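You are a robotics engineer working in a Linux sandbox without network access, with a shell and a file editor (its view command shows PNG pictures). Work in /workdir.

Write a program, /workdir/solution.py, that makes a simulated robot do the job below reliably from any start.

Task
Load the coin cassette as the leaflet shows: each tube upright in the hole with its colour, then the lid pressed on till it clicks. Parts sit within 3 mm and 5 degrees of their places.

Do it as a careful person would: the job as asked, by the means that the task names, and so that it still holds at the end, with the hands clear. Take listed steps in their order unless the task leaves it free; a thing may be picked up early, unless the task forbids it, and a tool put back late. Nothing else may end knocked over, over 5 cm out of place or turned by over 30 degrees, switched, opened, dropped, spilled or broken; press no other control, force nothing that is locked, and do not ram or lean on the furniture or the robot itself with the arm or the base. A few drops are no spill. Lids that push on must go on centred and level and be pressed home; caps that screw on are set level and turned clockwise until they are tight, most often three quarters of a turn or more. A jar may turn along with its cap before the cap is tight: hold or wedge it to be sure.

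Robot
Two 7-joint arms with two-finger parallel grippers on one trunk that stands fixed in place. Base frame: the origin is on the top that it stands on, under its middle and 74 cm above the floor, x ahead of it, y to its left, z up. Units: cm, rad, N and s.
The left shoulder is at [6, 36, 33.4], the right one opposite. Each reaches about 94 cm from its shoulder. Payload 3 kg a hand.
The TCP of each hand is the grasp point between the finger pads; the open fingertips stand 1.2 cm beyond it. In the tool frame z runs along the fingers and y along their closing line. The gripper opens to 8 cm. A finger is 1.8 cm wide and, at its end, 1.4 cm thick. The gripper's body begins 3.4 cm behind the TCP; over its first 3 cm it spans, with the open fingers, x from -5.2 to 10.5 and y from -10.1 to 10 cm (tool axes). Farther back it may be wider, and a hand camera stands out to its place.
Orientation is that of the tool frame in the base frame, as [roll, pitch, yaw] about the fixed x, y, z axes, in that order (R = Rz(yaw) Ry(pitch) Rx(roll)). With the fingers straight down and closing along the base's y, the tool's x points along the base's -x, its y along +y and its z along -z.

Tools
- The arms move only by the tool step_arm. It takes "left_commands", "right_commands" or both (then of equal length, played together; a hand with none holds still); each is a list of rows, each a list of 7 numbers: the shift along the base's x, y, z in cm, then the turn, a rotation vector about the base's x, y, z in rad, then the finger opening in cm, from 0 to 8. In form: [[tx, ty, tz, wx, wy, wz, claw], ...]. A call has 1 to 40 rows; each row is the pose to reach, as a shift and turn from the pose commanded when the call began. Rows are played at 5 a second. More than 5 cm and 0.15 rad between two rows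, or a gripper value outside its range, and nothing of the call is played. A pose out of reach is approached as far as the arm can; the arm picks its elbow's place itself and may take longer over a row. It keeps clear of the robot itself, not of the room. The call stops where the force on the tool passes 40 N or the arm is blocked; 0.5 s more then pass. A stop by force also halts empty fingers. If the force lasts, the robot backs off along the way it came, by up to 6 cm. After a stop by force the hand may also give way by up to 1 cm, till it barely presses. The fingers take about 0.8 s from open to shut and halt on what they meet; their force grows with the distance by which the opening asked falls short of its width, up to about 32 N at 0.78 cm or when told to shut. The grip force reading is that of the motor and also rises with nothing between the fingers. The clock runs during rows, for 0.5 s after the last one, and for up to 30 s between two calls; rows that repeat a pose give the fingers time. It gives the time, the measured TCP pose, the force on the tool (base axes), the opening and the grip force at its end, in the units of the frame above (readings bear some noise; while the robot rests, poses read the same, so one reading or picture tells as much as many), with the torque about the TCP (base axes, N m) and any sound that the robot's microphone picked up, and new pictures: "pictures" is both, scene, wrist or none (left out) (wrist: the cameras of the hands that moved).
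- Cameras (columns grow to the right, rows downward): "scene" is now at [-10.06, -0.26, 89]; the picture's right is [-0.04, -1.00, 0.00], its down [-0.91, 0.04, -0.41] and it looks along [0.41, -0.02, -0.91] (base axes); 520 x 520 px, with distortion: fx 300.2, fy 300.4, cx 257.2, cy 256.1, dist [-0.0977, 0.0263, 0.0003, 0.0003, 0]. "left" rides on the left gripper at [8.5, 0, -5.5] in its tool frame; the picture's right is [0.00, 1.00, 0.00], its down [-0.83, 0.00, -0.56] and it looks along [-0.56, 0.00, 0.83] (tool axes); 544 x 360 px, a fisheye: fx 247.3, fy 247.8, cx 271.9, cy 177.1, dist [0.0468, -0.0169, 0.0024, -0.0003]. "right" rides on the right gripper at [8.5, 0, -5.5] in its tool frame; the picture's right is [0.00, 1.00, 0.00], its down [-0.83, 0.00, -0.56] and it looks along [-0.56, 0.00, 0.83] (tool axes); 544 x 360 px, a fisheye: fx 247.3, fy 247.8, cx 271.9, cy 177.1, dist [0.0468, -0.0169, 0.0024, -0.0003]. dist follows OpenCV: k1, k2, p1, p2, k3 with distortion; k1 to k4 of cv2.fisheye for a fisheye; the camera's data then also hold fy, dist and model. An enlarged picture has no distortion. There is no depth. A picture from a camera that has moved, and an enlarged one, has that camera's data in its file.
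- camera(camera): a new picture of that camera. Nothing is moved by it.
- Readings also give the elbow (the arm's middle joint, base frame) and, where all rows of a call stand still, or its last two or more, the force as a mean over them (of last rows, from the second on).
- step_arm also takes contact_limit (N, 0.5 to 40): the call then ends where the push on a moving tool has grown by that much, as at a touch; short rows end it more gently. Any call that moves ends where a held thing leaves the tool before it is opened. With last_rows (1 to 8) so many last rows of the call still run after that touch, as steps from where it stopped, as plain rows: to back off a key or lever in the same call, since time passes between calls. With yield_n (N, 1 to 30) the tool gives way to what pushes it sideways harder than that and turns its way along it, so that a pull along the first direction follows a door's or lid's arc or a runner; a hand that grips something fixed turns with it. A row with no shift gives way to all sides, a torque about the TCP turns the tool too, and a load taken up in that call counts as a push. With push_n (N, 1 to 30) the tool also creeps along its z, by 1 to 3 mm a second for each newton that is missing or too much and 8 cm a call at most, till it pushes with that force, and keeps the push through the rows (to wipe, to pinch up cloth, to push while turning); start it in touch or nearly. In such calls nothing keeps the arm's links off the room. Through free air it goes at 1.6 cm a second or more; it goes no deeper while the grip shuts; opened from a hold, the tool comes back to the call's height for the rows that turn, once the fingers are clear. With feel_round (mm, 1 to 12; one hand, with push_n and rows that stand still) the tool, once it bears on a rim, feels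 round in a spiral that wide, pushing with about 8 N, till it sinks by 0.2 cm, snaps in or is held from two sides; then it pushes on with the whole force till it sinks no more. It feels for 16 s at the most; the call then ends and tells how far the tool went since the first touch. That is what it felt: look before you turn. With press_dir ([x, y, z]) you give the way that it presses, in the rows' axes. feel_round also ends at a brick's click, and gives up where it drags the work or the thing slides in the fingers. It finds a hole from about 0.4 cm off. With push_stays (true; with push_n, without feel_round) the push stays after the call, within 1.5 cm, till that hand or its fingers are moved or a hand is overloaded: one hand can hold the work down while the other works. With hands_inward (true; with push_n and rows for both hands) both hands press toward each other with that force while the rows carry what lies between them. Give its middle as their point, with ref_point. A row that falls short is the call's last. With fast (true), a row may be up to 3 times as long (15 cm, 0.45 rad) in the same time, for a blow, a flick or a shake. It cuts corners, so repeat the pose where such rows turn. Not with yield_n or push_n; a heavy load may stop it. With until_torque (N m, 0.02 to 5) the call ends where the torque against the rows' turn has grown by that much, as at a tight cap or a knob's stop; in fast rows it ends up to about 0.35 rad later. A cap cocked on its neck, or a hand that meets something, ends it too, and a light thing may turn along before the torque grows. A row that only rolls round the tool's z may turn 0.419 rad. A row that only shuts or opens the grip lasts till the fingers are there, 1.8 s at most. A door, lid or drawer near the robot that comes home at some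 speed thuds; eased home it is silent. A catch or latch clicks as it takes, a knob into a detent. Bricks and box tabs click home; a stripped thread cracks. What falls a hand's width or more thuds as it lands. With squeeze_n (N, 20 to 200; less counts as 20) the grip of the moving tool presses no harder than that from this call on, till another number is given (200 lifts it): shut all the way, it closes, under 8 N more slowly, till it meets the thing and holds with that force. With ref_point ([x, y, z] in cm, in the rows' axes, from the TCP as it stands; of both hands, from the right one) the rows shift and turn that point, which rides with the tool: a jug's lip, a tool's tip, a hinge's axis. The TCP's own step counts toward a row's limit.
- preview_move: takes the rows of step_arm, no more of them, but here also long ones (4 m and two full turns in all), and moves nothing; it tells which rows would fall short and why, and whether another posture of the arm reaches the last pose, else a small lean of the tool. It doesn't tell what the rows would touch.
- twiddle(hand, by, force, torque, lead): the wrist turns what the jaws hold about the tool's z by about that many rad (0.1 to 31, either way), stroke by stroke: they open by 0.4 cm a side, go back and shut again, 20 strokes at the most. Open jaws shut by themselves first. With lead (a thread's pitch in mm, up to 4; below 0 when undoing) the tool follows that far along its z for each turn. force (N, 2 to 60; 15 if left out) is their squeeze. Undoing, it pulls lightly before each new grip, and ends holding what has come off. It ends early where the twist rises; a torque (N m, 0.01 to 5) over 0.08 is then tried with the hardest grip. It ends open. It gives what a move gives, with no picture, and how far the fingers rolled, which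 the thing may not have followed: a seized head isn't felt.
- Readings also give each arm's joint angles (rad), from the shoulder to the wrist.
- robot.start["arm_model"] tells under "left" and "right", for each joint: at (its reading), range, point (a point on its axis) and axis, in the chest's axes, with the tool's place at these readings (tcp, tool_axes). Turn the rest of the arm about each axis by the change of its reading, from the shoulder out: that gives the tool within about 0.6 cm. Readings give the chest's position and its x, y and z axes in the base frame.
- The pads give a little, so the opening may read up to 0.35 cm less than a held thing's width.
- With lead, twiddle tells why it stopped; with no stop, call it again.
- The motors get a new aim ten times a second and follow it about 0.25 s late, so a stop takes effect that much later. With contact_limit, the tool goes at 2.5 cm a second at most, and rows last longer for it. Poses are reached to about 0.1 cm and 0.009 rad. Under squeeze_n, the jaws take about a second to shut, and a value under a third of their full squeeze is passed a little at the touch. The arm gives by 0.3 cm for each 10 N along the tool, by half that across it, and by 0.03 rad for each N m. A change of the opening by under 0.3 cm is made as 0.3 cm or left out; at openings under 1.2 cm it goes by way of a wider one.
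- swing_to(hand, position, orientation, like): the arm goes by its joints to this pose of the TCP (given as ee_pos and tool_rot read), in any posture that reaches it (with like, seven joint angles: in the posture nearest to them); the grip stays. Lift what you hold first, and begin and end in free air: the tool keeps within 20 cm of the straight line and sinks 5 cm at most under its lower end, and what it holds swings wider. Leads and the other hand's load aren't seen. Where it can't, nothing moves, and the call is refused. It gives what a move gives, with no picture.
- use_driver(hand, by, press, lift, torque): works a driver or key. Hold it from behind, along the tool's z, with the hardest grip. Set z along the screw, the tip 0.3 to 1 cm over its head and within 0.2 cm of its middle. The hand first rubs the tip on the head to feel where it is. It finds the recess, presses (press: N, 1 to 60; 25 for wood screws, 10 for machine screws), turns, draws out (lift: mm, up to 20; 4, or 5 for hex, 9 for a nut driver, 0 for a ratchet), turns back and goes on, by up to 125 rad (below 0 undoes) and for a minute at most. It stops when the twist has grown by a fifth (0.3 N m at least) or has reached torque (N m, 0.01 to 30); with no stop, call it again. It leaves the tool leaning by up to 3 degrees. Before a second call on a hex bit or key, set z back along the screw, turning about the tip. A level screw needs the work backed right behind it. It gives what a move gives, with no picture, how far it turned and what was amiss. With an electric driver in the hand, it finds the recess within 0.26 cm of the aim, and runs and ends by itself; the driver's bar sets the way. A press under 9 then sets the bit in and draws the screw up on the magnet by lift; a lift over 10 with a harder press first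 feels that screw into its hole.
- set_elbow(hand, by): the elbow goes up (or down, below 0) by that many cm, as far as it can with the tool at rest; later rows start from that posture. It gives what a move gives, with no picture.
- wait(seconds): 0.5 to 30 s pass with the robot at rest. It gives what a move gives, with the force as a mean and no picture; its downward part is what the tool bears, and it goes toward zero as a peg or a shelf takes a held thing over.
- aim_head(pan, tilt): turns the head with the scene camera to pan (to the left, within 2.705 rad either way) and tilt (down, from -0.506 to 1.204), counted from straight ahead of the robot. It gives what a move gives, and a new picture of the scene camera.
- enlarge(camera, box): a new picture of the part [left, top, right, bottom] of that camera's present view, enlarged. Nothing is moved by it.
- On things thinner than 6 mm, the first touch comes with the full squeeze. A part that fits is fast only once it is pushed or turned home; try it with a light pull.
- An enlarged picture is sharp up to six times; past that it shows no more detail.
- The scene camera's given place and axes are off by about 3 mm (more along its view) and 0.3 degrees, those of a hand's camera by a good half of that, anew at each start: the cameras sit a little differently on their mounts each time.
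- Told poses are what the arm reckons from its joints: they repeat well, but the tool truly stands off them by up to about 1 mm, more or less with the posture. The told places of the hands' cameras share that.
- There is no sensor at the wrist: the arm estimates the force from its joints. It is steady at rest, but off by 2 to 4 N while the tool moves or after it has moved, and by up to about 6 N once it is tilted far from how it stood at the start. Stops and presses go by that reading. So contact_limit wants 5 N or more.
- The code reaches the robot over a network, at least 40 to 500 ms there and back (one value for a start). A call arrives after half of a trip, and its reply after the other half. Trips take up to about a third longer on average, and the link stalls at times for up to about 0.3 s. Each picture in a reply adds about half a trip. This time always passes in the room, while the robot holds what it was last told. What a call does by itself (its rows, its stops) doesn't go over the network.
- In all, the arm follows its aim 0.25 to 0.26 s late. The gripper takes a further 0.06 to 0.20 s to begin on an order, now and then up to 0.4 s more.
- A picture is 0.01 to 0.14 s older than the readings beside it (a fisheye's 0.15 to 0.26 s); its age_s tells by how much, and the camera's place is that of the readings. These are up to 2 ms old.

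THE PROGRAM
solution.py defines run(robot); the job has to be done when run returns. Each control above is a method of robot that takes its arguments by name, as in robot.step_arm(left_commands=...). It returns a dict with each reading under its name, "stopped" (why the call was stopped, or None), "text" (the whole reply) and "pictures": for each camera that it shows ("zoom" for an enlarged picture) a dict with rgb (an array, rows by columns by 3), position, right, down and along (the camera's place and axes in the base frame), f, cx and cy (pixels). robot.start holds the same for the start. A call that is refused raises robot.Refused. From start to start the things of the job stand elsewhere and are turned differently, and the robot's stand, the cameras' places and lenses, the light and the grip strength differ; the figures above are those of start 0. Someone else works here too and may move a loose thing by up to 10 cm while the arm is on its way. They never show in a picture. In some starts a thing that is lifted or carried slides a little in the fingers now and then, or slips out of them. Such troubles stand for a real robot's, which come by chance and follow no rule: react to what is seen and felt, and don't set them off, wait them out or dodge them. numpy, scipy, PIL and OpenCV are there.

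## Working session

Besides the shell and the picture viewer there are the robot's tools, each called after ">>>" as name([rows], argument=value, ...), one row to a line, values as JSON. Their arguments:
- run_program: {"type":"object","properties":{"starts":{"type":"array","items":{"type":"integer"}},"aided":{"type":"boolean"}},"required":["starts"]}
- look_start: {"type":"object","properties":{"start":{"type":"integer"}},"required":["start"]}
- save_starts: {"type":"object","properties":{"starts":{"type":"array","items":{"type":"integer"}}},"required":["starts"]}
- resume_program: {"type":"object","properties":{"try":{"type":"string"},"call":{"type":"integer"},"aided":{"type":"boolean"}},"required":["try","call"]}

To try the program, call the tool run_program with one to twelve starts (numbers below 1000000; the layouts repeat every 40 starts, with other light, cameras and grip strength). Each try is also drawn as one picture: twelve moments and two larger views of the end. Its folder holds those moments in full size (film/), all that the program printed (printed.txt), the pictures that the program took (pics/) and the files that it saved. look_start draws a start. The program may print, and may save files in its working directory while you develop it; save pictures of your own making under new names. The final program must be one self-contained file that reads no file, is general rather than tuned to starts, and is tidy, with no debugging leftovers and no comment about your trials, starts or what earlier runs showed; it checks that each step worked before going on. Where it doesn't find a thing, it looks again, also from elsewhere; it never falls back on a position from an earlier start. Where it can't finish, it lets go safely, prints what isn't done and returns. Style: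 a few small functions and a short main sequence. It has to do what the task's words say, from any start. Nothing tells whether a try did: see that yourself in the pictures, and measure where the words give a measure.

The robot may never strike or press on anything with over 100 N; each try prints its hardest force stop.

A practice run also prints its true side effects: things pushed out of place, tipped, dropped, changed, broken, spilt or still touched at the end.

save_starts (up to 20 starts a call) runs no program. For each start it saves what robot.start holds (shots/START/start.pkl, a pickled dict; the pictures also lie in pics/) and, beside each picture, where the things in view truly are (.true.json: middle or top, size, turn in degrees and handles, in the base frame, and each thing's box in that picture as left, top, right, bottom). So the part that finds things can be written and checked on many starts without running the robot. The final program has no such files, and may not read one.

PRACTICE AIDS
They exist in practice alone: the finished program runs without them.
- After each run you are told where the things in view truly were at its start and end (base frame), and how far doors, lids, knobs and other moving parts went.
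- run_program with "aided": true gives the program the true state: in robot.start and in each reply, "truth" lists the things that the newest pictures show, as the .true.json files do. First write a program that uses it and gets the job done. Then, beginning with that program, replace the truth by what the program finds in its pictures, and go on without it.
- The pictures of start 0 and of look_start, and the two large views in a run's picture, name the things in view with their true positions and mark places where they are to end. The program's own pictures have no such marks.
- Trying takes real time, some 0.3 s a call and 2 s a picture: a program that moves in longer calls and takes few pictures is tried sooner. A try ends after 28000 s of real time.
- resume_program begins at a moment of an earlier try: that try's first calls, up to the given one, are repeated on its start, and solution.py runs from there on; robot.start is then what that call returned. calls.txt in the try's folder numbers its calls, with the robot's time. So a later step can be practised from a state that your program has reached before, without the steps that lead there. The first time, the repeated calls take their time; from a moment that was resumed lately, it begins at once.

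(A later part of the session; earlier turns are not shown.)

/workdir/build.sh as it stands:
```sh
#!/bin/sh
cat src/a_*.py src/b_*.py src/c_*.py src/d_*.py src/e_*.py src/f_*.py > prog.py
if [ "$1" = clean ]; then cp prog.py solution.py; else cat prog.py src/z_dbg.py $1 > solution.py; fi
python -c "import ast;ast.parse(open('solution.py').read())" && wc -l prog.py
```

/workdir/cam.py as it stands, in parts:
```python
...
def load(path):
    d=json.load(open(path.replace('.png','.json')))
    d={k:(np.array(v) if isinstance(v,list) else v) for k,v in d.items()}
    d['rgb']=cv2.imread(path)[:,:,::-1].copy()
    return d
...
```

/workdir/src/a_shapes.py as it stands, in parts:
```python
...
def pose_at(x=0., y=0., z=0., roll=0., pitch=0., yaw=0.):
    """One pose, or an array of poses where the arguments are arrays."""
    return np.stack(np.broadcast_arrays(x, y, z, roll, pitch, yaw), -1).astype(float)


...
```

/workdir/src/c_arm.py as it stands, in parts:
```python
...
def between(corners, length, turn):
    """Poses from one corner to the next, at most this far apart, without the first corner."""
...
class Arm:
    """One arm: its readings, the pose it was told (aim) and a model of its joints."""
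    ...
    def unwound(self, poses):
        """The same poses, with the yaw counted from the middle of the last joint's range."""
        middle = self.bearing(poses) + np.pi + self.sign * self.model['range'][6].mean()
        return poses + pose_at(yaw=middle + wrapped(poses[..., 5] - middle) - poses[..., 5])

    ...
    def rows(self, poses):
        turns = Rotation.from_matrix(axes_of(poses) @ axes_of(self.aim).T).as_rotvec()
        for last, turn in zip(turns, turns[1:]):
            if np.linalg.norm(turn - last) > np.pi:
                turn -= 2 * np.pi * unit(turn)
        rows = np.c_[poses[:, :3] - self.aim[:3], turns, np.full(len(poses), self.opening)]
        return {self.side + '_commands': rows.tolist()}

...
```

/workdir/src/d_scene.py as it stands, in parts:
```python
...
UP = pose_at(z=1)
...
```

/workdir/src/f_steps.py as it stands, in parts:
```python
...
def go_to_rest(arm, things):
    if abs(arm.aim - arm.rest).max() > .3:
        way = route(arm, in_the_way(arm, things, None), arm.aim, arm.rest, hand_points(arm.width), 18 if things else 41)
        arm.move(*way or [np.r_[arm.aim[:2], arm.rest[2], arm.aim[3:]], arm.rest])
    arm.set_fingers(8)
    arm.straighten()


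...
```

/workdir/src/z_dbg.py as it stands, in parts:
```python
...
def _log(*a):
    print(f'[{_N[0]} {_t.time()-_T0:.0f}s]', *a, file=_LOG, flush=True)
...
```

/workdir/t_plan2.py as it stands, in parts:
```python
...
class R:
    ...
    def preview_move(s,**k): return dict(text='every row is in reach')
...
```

>>> run_program(starts=[2,9,11])

```text
start 2: the program crashed; ended at 440 s after 208 calls; force stops 0; side effects: none; picture: runs/013_start2/film.png
truly, at the start (base frame, cm): cassette frame middle [37.3, 2.4, 6.4], turned -83.0 degrees; two euro tube middle [51.7, -30.9, 5.3], turned -78.0 degrees; one euro tube middle [22.9, 8.7, 5.3], turned -49.0 degrees; fifty cent tube middle [43.3, -17.0, 5.3], turned -174.0 degrees; twenty cent tube middle [39.7, 24.2, 6.0], turned -46.0 degrees; ten cent tube middle [35.4, -19.8, 6.0], turned -109.0 degrees; five cent tube middle [38.4, 28.9, 6.0], turned -57.0 degrees; cassette lid middle [17.5, -11.9, 0.8], turned -95.0 degrees; leaflet middle [59.4, -0.2, 13.3], turned -87.0 degrees; tube stand middle [38.4, 28.9, 1.4], turned -74.0 degrees; tube stand middle [34.6, -24.5, 1.4], turned -100.0 degrees
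truly, at the end (base frame, cm): cassette frame middle [37.3, 2.4, 6.4], turned -83.0 degrees; two euro tube middle [36.5, 11.8, 6.5], turned -71.0 degrees; one euro tube middle [37.0, 8.0, 6.5], turned -177.0 degrees; fifty cent tube middle [37.5, 4.3, 6.5], turned 132.0 degrees; twenty cent tube middle [37.9, 0.5, 6.5], turned -54.0 degrees; ten cent tube middle [38.4, -3.2, 6.5], turned -87.0 degrees; five cent tube middle [38.9, -7.0, 6.5], turned -50.0 degrees; cassette lid middle [37.7, 2.4, 12.7], turned -82.0 degrees
Traceback (most recent call last):
  File "solution.py", line 922, in run
    def run(robot): _run(_Spy(robot)); _log('END')
                    ~~~~^^^^^^^^^^^^^
  File "solution.py", line 856, in run
    arm, there, grip, kind = plan(arms, scene, name)
                             ~~~~^^^^^^^^^^^^^^^^^^^
  File "solution.py", line 909, in plan
    p = _plan(arms, scene, name); _log('PLAN', name, p[0].side, 'there', *p[1], 'grip', p[2], 'kind', p[3]); return p
  File "solution.py", line 739, in plan
    raise Retry(f'{name}: no way to reach it')
<run_path>.Retry: orange: no way to reach it

start 9: the program crashed; ended at 24 s after 13 calls; force stops 0; side effects: none; picture: runs/013_start9/film.png
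truly, at the start (base frame, cm): cassette frame middle [40.9, -0.9, 6.4], turned -94.0 degrees; two euro tube middle [17.8, -27.9, 5.3], turned -166.0 degrees; one euro tube middle [24.7, 30.7, 5.3], turned -176.0 degrees; fifty cent tube middle [26.0, -23.8, 5.3], turned 61.0 degrees; twenty cent tube middle [36.6, 20.9, 6.0], turned -96.0 degrees; ten cent tube middle [43.5, -23.1, 6.0], turned -122.0 degrees; five cent tube middle [39.3, 24.8, 6.0], turned -107.0 degrees; cassette lid middle [18.2, 2.8, 0.8], turned -46.0 degrees; leaflet middle [61.3, -8.8, 13.3], turned -88.0 degrees; tube stand middle [39.3, 24.8, 1.4], turned -124.0 degrees; tube stand middle [41.6, -27.6, 1.4], turned -113.0 degrees
truly, at the end (base frame, cm): cassette frame middle [40.9, -0.9, 6.4], turned -94.0 degrees; two euro tube middle [17.8, -27.9, 5.3], turned -166.0 degrees; one euro tube middle [24.7, 30.7, 5.3], turned -176.0 degrees; fifty cent tube middle [26.0, -23.8, 5.3], turned 61.0 degrees; twenty cent tube middle [36.6, 20.9, 6.0], turned -96.0 degrees; ten cent tube middle [43.5, -23.1, 6.0], turned -122.0 degrees; five cent tube middle [39.3, 24.8, 6.0], turned -107.0 degrees; cassette lid middle [18.2, 2.8, 0.8], turned -46.0 degrees
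Traceback (most recent call last):
  File "solution.py", line 922, in run
    def run(robot): _run(_Spy(robot)); _log('END')
                    ~~~~^^^^^^^^^^^^^
  File "solution.py", line 856, in run
    arm, there, grip, kind = plan(arms, scene, name)
                             ~~~~^^^^^^^^^^^^^^^^^^^
  File "solution.py", line 909, in plan
    p = _plan(arms, scene, name); _log('PLAN', name, p[0].side, 'there', *p[1], 'grip', p[2], 'kind', p[3]); return p
  File "solution.py", line 739, in plan
    raise Retry(f'{name}: no way to reach it')
<run_path>.Retry: purple: no way to reach it

start 11: the program ran to its end; ended at 414 s after 200 calls; force stops 0; side effects: none; picture: runs/013_start11/film.png
truly, at the start (base frame, cm): cassette frame middle [41.2, 0.2, 6.4], turned -100.0 degrees; two euro tube middle [28.9, -14.5, 5.3], turned 96.0 degrees; one euro tube middle [27.8, 17.9, 5.3], turned 168.0 degrees; fifty cent tube middle [48.1, -22.1, 5.3], turned -92.0 degrees; twenty cent tube middle [36.1, 25.4, 6.0], turned -65.0 degrees; ten cent tube middle [38.1, -26.0, 6.0], turned -85.0 degrees; five cent tube middle [36.4, 30.2, 6.0], turned -76.0 degrees; cassette lid middle [19.0, -17.3, 0.8], turned -95.0 degrees; leaflet middle [62.1, -1.3, 13.3], turned -93.0 degrees; tube stand middle [36.4, 30.2, 1.4], turned -93.0 degrees
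truly, at the end (base frame, cm): cassette frame middle [41.2, 0.2, 6.4], turned -100.0 degrees; two euro tube middle [43.2, 9.5, 6.5], turned 146.0 degrees; one euro tube middle [42.6, 5.7, 6.5], turned 98.0 degrees; fifty cent tube middle [41.9, 2.0, 6.5], turned 168.0 degrees; twenty cent tube middle [41.2, -1.8, 6.5], turned -75.0 degrees; ten cent tube middle [40.6, -5.5, 6.5], turned -36.0 degrees; five cent tube middle [40.0, -9.3, 6.5], turned -146.0 degrees; cassette lid middle [41.6, 0.1, 12.7], turned -100.0 degrees
```

```bash
cd /workdir
grep -v -e SURVEY -e PLAN -e carry runs/013_start2/log.txt | cut -c1-220; grep SURVEY runs/013_start2/log.txt | tail -3 | cut -c1-700;  cat runs/013_start9/log.txt | cut -c1-500
```

```text
[18 45s]   fit purple [51.539, -30.88, 5.25, 0.0, 0.0, 4.712] -> [51.772, -31.27, 5.367, 0.0, 0.0, 4.712] q [0.67, 0.67] col 0.89
[20 48s]   step right {'contact_limit': 8} [51.81, -31.25, 8.29] F [-0.9, 2.2, -1.2] w 5.29  
[26 59s]   fit frame [37.403, 2.403, 0.0, 0.0, 0.0, 4.839] -> [37.373, 2.014, 0.165, -0.002, -0.002, 4.843] q [0.67, 0.67] col 0.54
[27 61s]   fit purple [0.0, 0.0, -3.05, 0.0, 0.0, 0.0] -> [-0.193, 0.045, -2.994, -0.004, -0.027, 0.0] q [0.72, 0.72] col 0.89
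[31 69s]   step right {'contact_limit': 8} [36.51, 11.26, 9.8] F [0.0, 0.5, -4.4] w 2.88  
[46 101s]   fit yellow [22.794, 8.709, 5.25, 0.0, 0.0, 7.069] -> [23.118, 9.003, 5.289, 0.0, 0.0, 7.069] q [0.78, 0.78] col 0.72
[48 103s]   step right {'contact_limit': 8} [23.1, 8.99, 8.26] F [-0.8, 1.0, 0.6] w 5.08  
[53 112s]   fit frame [37.417, 2.371, 0.0, 0.0, 0.0, 4.839] -> [37.374, 2.0, 0.131, 0.0, -0.001, 4.84] q [0.66, 0.66] col 0.61
[54 114s]   fit yellow [0.0, 0.0, -3.05, 0.0, 0.0, 0.0] -> [0.022, 0.071, -2.918, -0.002, 0.002, 0.0] q [0.78, 0.78] col 0.79
[58 121s]   step right {'contact_limit': 8} [36.93, 7.79, 9.68] F [-1.5, -0.2, -4.4] w 2.68  
[72 149s]   fit green [43.447, -16.83, 5.25, 0.0, 0.0, 2.618] -> [43.288, -17.265, 5.1, 0.0, 0.0, 2.618] q [0.73, 0.73] col 0.84
[74 152s]   step left {'contact_limit': 8} [43.26, -17.27, 8.29] F [-0.6, -0.9, -0.3] w 5.21  
[80 161s]   fit frame [37.421, 2.378, 0.0, 0.0, 0.0, 4.84] -> [37.029, 2.256, -0.11, 0.002, 0.0, 4.837] q [0.7, 0.7] col 0.77
[81 162s]   fit green [0.0, 0.0, -3.05, 0.0, 0.0, 0.0] -> [-0.153, 0.291, -3.254, 0.002, -0.018, 0.0] q [0.76, 0.76] col 0.87
[85 169s]   step left {'contact_limit': 8} [37.44, 4.43, 9.82] F [-1.3, -1.2, -3.4] w 2.75  
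[99 197s]   fit orange [39.459, 23.871, 5.95, 0.0, 0.0, 4.974] -> [39.855, 23.929, 6.021, 0.0, 0.0, 4.974] q [0.67, 0.67] col 0.85
[101 199s]   step right {'contact_limit': 8} [39.83, 23.91, 8.97] F [-0.9, 0.9, 1.0] w 4.98  
[103 200s]   preview right hand would fall short: row 2 (row 2: the arm would meet the other arm; short by 2.8 cm and 0.017 rad; another posture of the arm reaches the last pose)
[108 206s]   fit frame [37.431, 2.386, 0.0, 0.0, 0.0, 4.839] -> [37.433, 2.058, 0.129, 0.006, 0.0, 4.835] q [0.66, 0.66] col 0.47
[109 207s]   fit orange [0.0, 0.0, -3.05, 0.0, 0.0, 0.0] -> [-0.008, 0.054, -2.947, -0.005, 0.004, 0.0] q [0.74, 0.74] col 0.86
[113 214s]   step right {'contact_limit': 8} [37.92, 0.26, 9.7] F [-2.1, 1.1, -2.5] w 2.56  
[127 238s]   fit blue [35.176, -19.45, 5.95, 0.0, 0.0, 1.309] -> [35.169, -19.759, 5.885, 0.0, 0.0, 1.309] q [0.8, 0.8] col 0.89
[129 240s]   step left {'contact_limit': 8} [35.18, -19.73, 9.01] F [-1.1, -0.1, -0.5] w 4.69  
[134 246s]   fit frame [37.447, 2.377, 0.0, 0.0, 0.0, 4.84] -> [37.077, 2.234, -0.161, 0.003, -0.0, 4.838] q [0.7, 0.7] col 0.58
[135 247s]   fit blue [0.0, 0.0, -3.05, 0.0, 0.0, 0.0] -> [-0.088, 0.296, -3.212, 0.003, 0.01, 0.0] q [0.78, 0.72] col 0.89
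[139 253s]   step left {'contact_limit': 8} [38.44, -3.27, 9.66] F [-1.5, 0.3, -1.3] w 2.33  
[153 280s]   fit red [38.126, 28.688, 5.95, 0.0, 0.0, 4.712] -> [38.471, 28.499, 6.111, 0.0, 0.0, 4.712] q [0.76, 0.76] col 0.84
[155 282s]   step right {'contact_limit': 8} [38.53, 28.53, 8.96] F [-1.2, 1.4, 0.2] w 4.86  
[157 284s]   preview right hand would fall short: row 2 (row 2: the arm would meet the other arm; short by 5.5 cm and 0.035 rad; another posture of the arm reaches the last pose)
[162 290s]   fit frame [37.417, 2.385, 0.0, 0.0, 0.0, 4.838] -> [37.39, 2.018, -0.086, 0.001, -0.004, 4.838] q [0.58, 0.57] col 0.43
[163 291s]   fit red [0.0, 0.0, -3.05, 0.0, 0.0, 0.0] -> [-0.02, 0.027, -2.914, -0.003, 0.008, 0.0] q [0.77, 0.77] col 0.87
[167 298s]   step right {'contact_limit': 8} [38.95, -7.3, 9.53] F [0.0, 0.4, -2.0] w 2.44  
[182 328s]   fit lid [17.562, -11.317, 0.8, 0.0, 0.0, 1.468] -> [17.234, -11.924, 0.507, 0.0, 0.0, 1.472] q [0.87, 0.87] col 0.87
[184 331s]   step left {'contact_limit': 8} [17.27, -11.95, 1.47] F [-0.5, 0.2, 0.3] w 6.6  
[189 336s]   fit frame [37.416, 2.372, 0.0, 0.0, 0.0, 4.838] -> [36.959, 2.206, -0.236, -0.002, -0.001, 4.839] q [0.65, 0.64] col 0.43
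[190 338s]   fit lid [0.0, 0.0, -0.7, 0.0, 0.0, 0.0] -> [0.024, 0.258, -1.024, 0.0, 0.002, -0.001] q [0.67, 0.67] col 0.44
[195 347s]   step left {'contact_limit': 8} [37.69, 2.25, 13.46] F [-0.2, 1.3, 5.9] w 4.17  
[196 354s]   step left {'contact_limit': 25} [37.7, 2.21, 12.86] F [-0.1, -1.8, 0.8] w 4.19 stopped in row 31 (left hand): the force on the tool changed by as much as was asked; the  snap
[208 380s]   vote orange [ -7.84 -25.95   1.29   0.     1.57   1.16] 0.0
[208 380s]   vote orange [ -7.94 -25.98   1.29   0.     1.57   1.16] 1.04
[208 380s]   vote orange [ -7.87 -25.95   1.29   0.     1.57   1.16] 0.0
[208 380s] RETRY orange: no way to reach it
[148 271s] SURVEY frame 4.15 (37.4,2.4,0.0 p0 y277); leaflet 3.43 (50.0,-1.1,0.0 p0 y3); tape 1.18 (65.6,-48.0,0.0 p0 y0); stand 1 2.49 (34.5,-24.0,0.0 p0 y259); stand 2 2.15 (38.3,28.8,0.0 p0 y285); purple 0.93 (36.6,12.1,6.4 p0 y277); yellow 1.69 (37.1,8.1,6.4 p0 y277); green 1.08 (37.5,4.4,6.4 p0 y277); orange 1.26 (37.8,0.5,6.4 p0 y277); blue 1.53 (38.4,-3.1,6.4 p0 y277); red 1.52 (38.1,28.7,6.0 p0 y0); lid 3.16 (17.6,-11.3,0.8 p0 y84) ['purple', 'yellow', 'green', 'orange', 'blue'] wall 76.75
[176 317s] SURVEY frame 4.15 (37.4,2.4,0.0 p0 y277); leaflet 3.42 (50.1,-1.1,0.0 p0 y3); tape 1.17 (65.6,-48.0,0.0 p0 y0); stand 1 2.47 (34.4,-24.1,0.0 p0 y259); stand 2 2.23 (38.3,28.7,0.0 p0 y285); purple 0.80 (36.6,12.1,6.4 p0 y277); yellow 1.42 (37.1,8.1,6.4 p0 y277); green 0.85 (37.6,4.4,6.4 p0 y277); orange 1.04 (37.9,0.5,6.4 p0 y277); blue 1.38 (38.4,-3.1,6.4 p0 y277); red 1.02 (38.8,-7.1,6.4 p0 y277); lid 3.17 (17.6,-11.3,0.8 p0 y84) ['purple', 'yellow', 'green', 'orange', 'blue', 'red'] wall 76.75
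[205 374s] SURVEY frame 3.71 (37.5,2.4,0.0 p0 y277); leaflet 2.86 (50.3,-1.1,0.0 p0 y3); tape 1.19 (65.6,-48.0,0.0 p0 y0); stand 1 2.45 (34.4,-24.1,0.0 p0 y79); stand 2 2.00 (38.3,28.8,0.0 p0 y105); purple 0.47 (36.7,12.1,6.4 p0 y277); yellow 1.39 (37.0,8.1,6.4 p0 y277); green 0.77 (37.5,4.4,6.4 p0 y277); orange 0.78 (-7.7,-26.1,1.3 p90 y68); blue 0.58 (38.5,-3.1,6.4 p0 y277); red 0.93 (38.7,-6.9,6.4 p0 y277); lid 2.96 (37.6,2.4,12.7 p0 y277) ['purple', 'yellow', 'green', 'blue', 'red', 'lid'] wall 76.75
[13 31s] SURVEY frame 3.67 (41.3,-0.6,0.0 p0 y265); leaflet 3.18 (52.0,-9.6,0.0 p0 y2); tape 0.79 (64.4,-47.0,0.0 p0 y0); stand 1 1.93 (41.7,-27.4,0.0 p0 y248); stand 2 1.69 (39.2,24.8,0.0 p0 y61); purple 1.25 (18.0,-28.0,5.2 p0 y0); yellow 1.68 (24.5,30.9,5.2 p0 y0); green 1.40 (26.0,-23.5,5.2 p0 y0); orange 1.93 (36.4,20.7,6.0 p0 y0); blue 1.46 (43.4,-22.8,6.0 p0 y0); red 1.93 (39.1,24.5,6.0 p0 y0); lid 3.14 (18.5,2.9,0.8 p0 y134) [] wall 77.57499999999982
[13 32s] RETRY purple: no way to reach it
```

View /workdir/runs/013_start11/film.png

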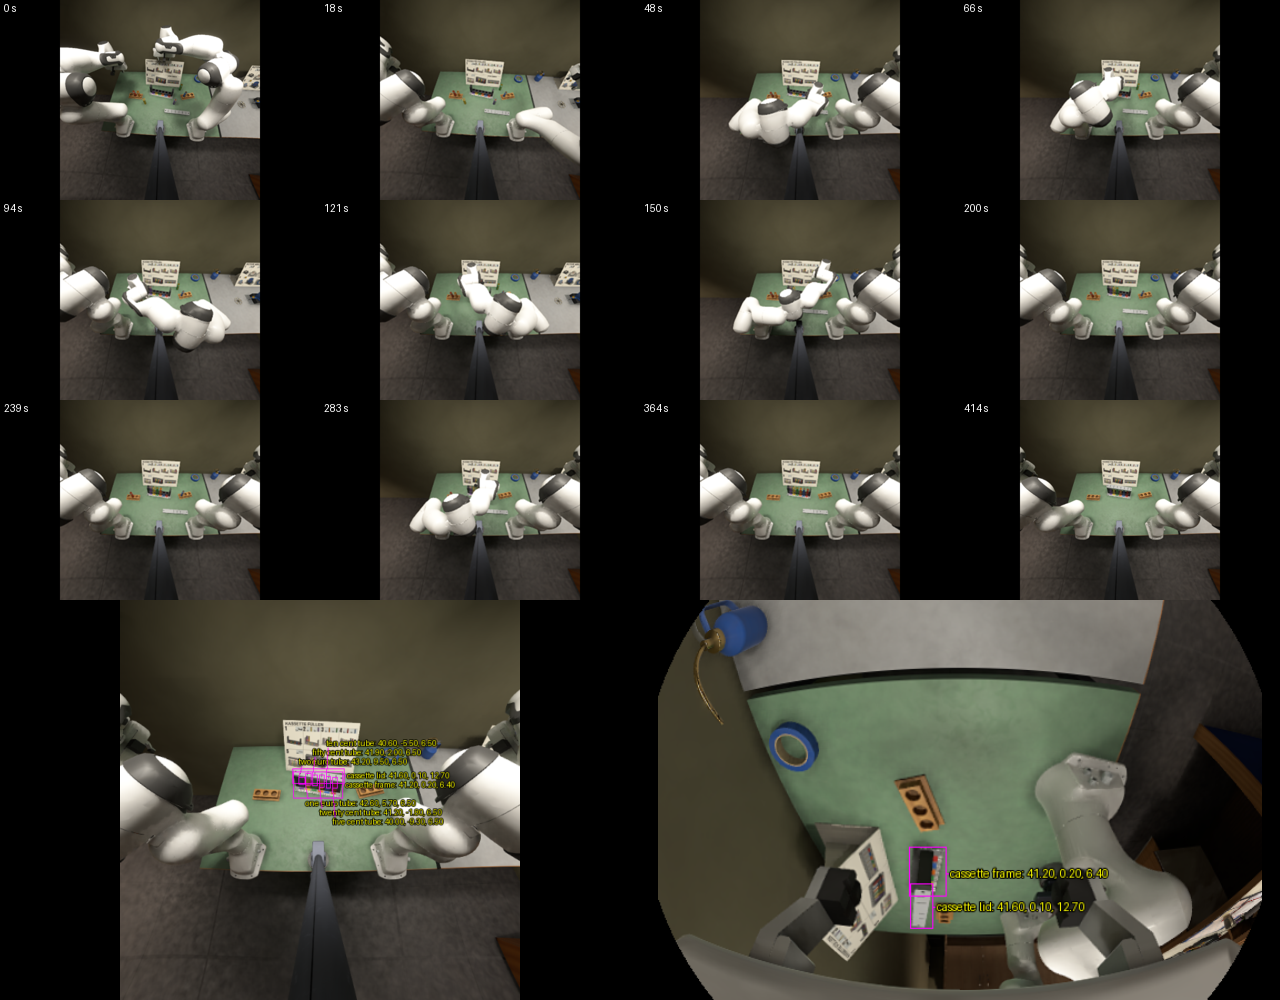

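```bash
cd /workdir && cat > src/x_post.py <<'E'


def run(robot):
    arms = [Arm(robot, side) for side in ('left', 'right')]
    for arm in arms:
        go_to_rest(arm, {})
    arm = arms[1]
    _log(robot.start['arm_model']['right'])
    for r in (13, 15, 17, 20, 23, 26):
        for b in (0, 45):
            s = f'r{r} b{b}: '
            for dy in (0, 45, 90, 135, 180, -135, -90, -45):
                p = arm.unwound(pose_at(6 + r * np.cos(np.radians(b)), -36 + r * np.sin(np.radians(b)), 8.3, 0, 0, np.radians(b + dy)))
                mid = p.copy(); mid[:3] = (40, -30, 25)
                t = robot.preview_move(**arm.rows(between([arm.aim, mid, p + 8 * UP, p], 100, .8)))['text']
                s += f'{dy}:' + ('OK' if 'every row' in t else 'alt' if 'another posture of the arm reaches' in t else 'no') + ' '
                if dy in (0,): last = t
            _log(s, last[:330])
E
./build.sh src/x_post.py
```

```text
865 prog.py
```

>>> run_program(starts=[9])

```text
start 9: the program ran to its end; ended at 37 s after 104 calls; force stops 0; side effects: none; picture: runs/014_start9/film.png
truly, at the start (base frame, cm): cassette frame middle [40.9, -0.9, 6.4], turned -94.0 degrees; two euro tube middle [17.8, -27.9, 5.3], turned -166.0 degrees; one euro tube middle [24.7, 30.7, 5.3], turned -176.0 degrees; fifty cent tube middle [26.0, -23.8, 5.3], turned 61.0 degrees; twenty cent tube middle [36.6, 20.9, 6.0], turned -96.0 degrees; ten cent tube middle [43.5, -23.1, 6.0], turned -122.0 degrees; five cent tube middle [39.3, 24.8, 6.0], turned -107.0 degrees; cassette lid middle [18.2, 2.8, 0.8], turned -46.0 degrees; leaflet middle [61.3, -8.8, 13.3], turned -88.0 degrees; tube stand middle [39.3, 24.8, 1.4], turned -124.0 degrees; tube stand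 middle [41.6, -27.6, 1.4], turned -113.0 degrees
truly, at the end (base frame, cm): cassette frame middle [40.9, -0.9, 6.4], turned -94.0 degrees; two euro tube middle [17.8, -27.9, 5.3], turned -166.0 degrees; one euro tube middle [24.7, 30.7, 5.3], turned -176.0 degrees; fifty cent tube middle [26.0, -23.8, 5.3], turned 61.0 degrees; twenty cent tube middle [36.6, 20.9, 6.0], turned -96.0 degrees; ten cent tube middle [43.5, -23.1, 6.0], turned -122.0 degrees; five cent tube middle [39.3, 24.8, 6.0], turned -107.0 degrees; cassette lid middle [18.2, 2.8, 0.8], turned -46.0 degrees
```

```bash
cd /workdir && cat runs/014_start9/log.txt | cut -c1-900
```

```text
[0 11s] {'at': [0.55903, 0.20438, 0.08639, 1.93679, -0.02059, 1.0013, 0.65397], 'range': [[-2.86234, 2.86234], [-1.72788, 1.72788], [-2.86234, 2.86234], [0.10472, 3.03687], [-2.86234, 2.86234], [-0.57596, 3.12414], [-3.64774, 2.07694]], 'point': [[6.0, -36.0, 0.0], [6.0, -36.0, 0.0], [11.44, -32.6, 30.95], [17.88, -27.73, 29.28], [47.17, -5.46, 15.52], [47.17, -5.46, 15.52], [54.15, -0.1, 4.82]], 'axis': [[0.0, 0.0, 1.0], [-0.5303, 0.8478, 0.0], [0.1721, 0.1076, 0.9792], [-0.6, 0.7998, 0.0175], [0.668, 0.5129, -0.5392], [-0.6089, 0.7933, 0.0002], [-0.0001, 0.0002, -1.0]], 'slides': [False, False, False, False, False, False, False], 'tcp': [54.14, -0.1, -5.18], 'tool_axes': [[-1.0, -0.0008, 0.0001], [-0.0008, 1.0, 0.0002], [-0.0001, 0.0002, -1.0]]}
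[0 14s] r13 b0: 0:no 45:no 90:no 135:no 180:no -135:no -90:no -45:no  right hand would fall short: row 3, 4 (row 3: joint 4, 7 at its end (1 is at the shoulder); short by 14.0 cm and 0.0 rad; no clear posture reaches the last pose from here)
[0 17s] r13 b45: 0:no 45:no 90:no 135:no 180:no -135:no -90:no -45:no  right hand would fall short: row 4, 5 (row 4: the arm would meet the robot's body; short by 15.4 cm and 0.0 rad; no clear posture reaches the last pose from here)
[0 19s] r15 b0: 0:no 45:no 90:no 135:no 180:no -135:no -90:no -45:no  right hand would fall short: row 3, 4 (row 3: joint 4, 7 at its end (1 is at the shoulder); short by 12.3 cm and 0.0 rad; no clear posture reaches the last pose from here; it does with the tool turned by [-0.192, 0.192, 0.0] rad about the base axes)
[0 22s] r15 b45: 0:no 45:no 90:no 135:no 180:no -135:no -90:no -45:no  right hand would fall short: row 4, 5 (row 4: the arm would meet the robot's body; short by 14.1 cm and 0.0 rad; no clear posture reaches the last pose from here; it does with the tool turned by [-0.262, 0.0, 0.0] rad about the base axes)
[0 25s] r17 b0: 0:no 45:no 90:no 135:no 180:no -135:no -90:no -45:no  right hand would fall short: row 3, 4 (row 3: joint 4, 7 at its end (1 is at the shoulder); short by 10.6 cm and 0.0 rad; no clear posture reaches the last pose from here; it does with the tool turned by [0.262, 0.0, 0.0] rad about the base axes)
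[0 27s] r17 b45: 0:no 45:no 90:no 135:no 180:no -135:no -90:no -45:no  right hand would fall short: row 4, 5 (row 4: the arm would meet the robot's body; short by 12.8 cm and 0.0 rad; no clear posture reaches the last pose from here; it does with the tool turned by [-0.192, -0.192, 0.0] rad about the base axes)
[0 30s] r20 b0: 0:alt 45:alt 90:no 135:alt 180:no -135:alt -90:no -45:alt  right hand would fall short: row 3, 4 (row 3: joint 4, 7 at its end (1 is at the shoulder); short by 8.0 cm and 0.0 rad; another posture of the arm reaches the last pose)
[0 32s] r20 b45: 0:alt 45:alt 90:no 135:alt 180:no -135:alt -90:no -45:alt  right hand would fall short: row 4, 5 (row 4: the arm would meet the robot's body; short by 10.7 cm and 0.0 rad; another posture of the arm reaches the last pose)
[0 34s] r23 b0: 0:alt 45:alt 90:alt 135:alt 180:alt -135:alt -90:alt -45:alt  right hand would fall short: row 3, 4 (row 3: joint 4, 7 at its end (1 is at the shoulder); short by 5.5 cm and 0.0 rad; another posture of the arm reaches the last pose)
[0 37s] r23 b45: 0:alt 45:alt 90:alt 135:alt 180:alt -135:alt -90:alt -45:alt  right hand would fall short: row 4, 5 (row 4: the arm would meet the robot's body; short by 8.2 cm and 0.0 rad; another posture of the arm reaches the last pose)
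[0 40s] r26 b0: 0:alt 45:alt 90:alt 135:alt 180:alt -135:alt -90:alt -45:alt  right hand would fall short: row 3, 4 (row 3: joint 4, 7 at its end (1 is at the shoulder); short by 2.7 cm and 0.0 rad; another posture of the arm reaches the last pose)
[0 41s] r26 b45: 0:alt 45:OK 90:OK 135:OK 180:OK -135:OK -90:OK -45:OK  right hand would fall short: row 4, 5 (row 4: the arm would meet the robot's body; short by 4.1 cm and 0.0 rad; another posture of the arm reaches the last pose)
```

```bash
cd /workdir && ls shots/4 shots/4/pics; python - <<'E'
import json
d=json.load(open('shots/4/pics/000_scene.true.json')); print(json.dumps(d)[:1500])
E
```

```text
shots/4:
pics
start.pkl

shots/4/pics:
000_left.json
000_left.png
000_left.true.json
000_right.json
000_right.png
000_right.true.json
000_scene.json
000_scene.png
000_scene.true.json
{"time_s": 0.0, "things": [{"name": "cassette frame", "centre": [32.1, -8.8, 6.4], "size": [28.0, 8.8, 12.8], "yaw": -95.0, "tilt": 0, "foot_top_z": [0.0, 12.9], "box": [220, 224, 296, 260]}, {"name": "two euro tube", "centre": [42.5, -8.8, 5.3], "size": [2.9, 2.9, 10.5], "yaw": 118.0, "tilt": 0, "foot_top_z": [0.0, 10.5], "box": [248, 206, 256, 227]}, {"name": "one euro tube", "centre": [51.3, 12.7, 1.4], "size": [2.7, 2.7, 10.5], "yaw": -122.0, "tilt": 90, "foot_top_z": [-0.3, 3.0], "box": [189, 200, 207, 225]}, {"name": "fifty cent tube", "centre": [42.4, -32.4, 5.3], "size": [2.8, 2.8, 10.5], "yaw": 103.0, "tilt": 0, "foot_top_z": [0.0, 10.5], "box": [306, 198, 319, 219]}, {"name": "twenty cent tube", "centre": [40.8, 16.7, 6.0], "size": [2.6, 2.6, 10.5], "yaw": -92.0, "tilt": 0, "foot_top_z": [0.7, 11.2], "box": [179, 220, 192, 238]}, {"name": "ten cent tube", "centre": [30.6, -35.8, 6.0], "size": [2.3, 2.3, 10.5], "yaw": -91.0, "tilt": 0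, "foot_top_z": [0.7, 11.2], "box": [323, 222, 336, 241]}, {"name": "five cent tube", "centre": [43.2, 20.9, 6.0], "size": [2.5, 2.5, 10.5], "yaw": -103.0, "tilt": 0, "foot_top_z": [0.7, 11.2], "box": [168, 216, 182, 235]}, {"name": "cassette lid", "centre": [13.1, -4.0, 0.8], "size": [26.8, 4.2, 1.6], "yaw": -77.0, "tilt": 0, "foot_top_z": [0.0, 1.6], "box": [216, 277, 290, 317]}, {"name": "leaflet", "centre": [59.2, -13.6, 13.3], "size": [42.0, 19.3, 26.5], "yaw": -89.0, "tilt": 0, "foot_top_z": [0.0, 26.5], "box": [194, 124, 313, 216]
```

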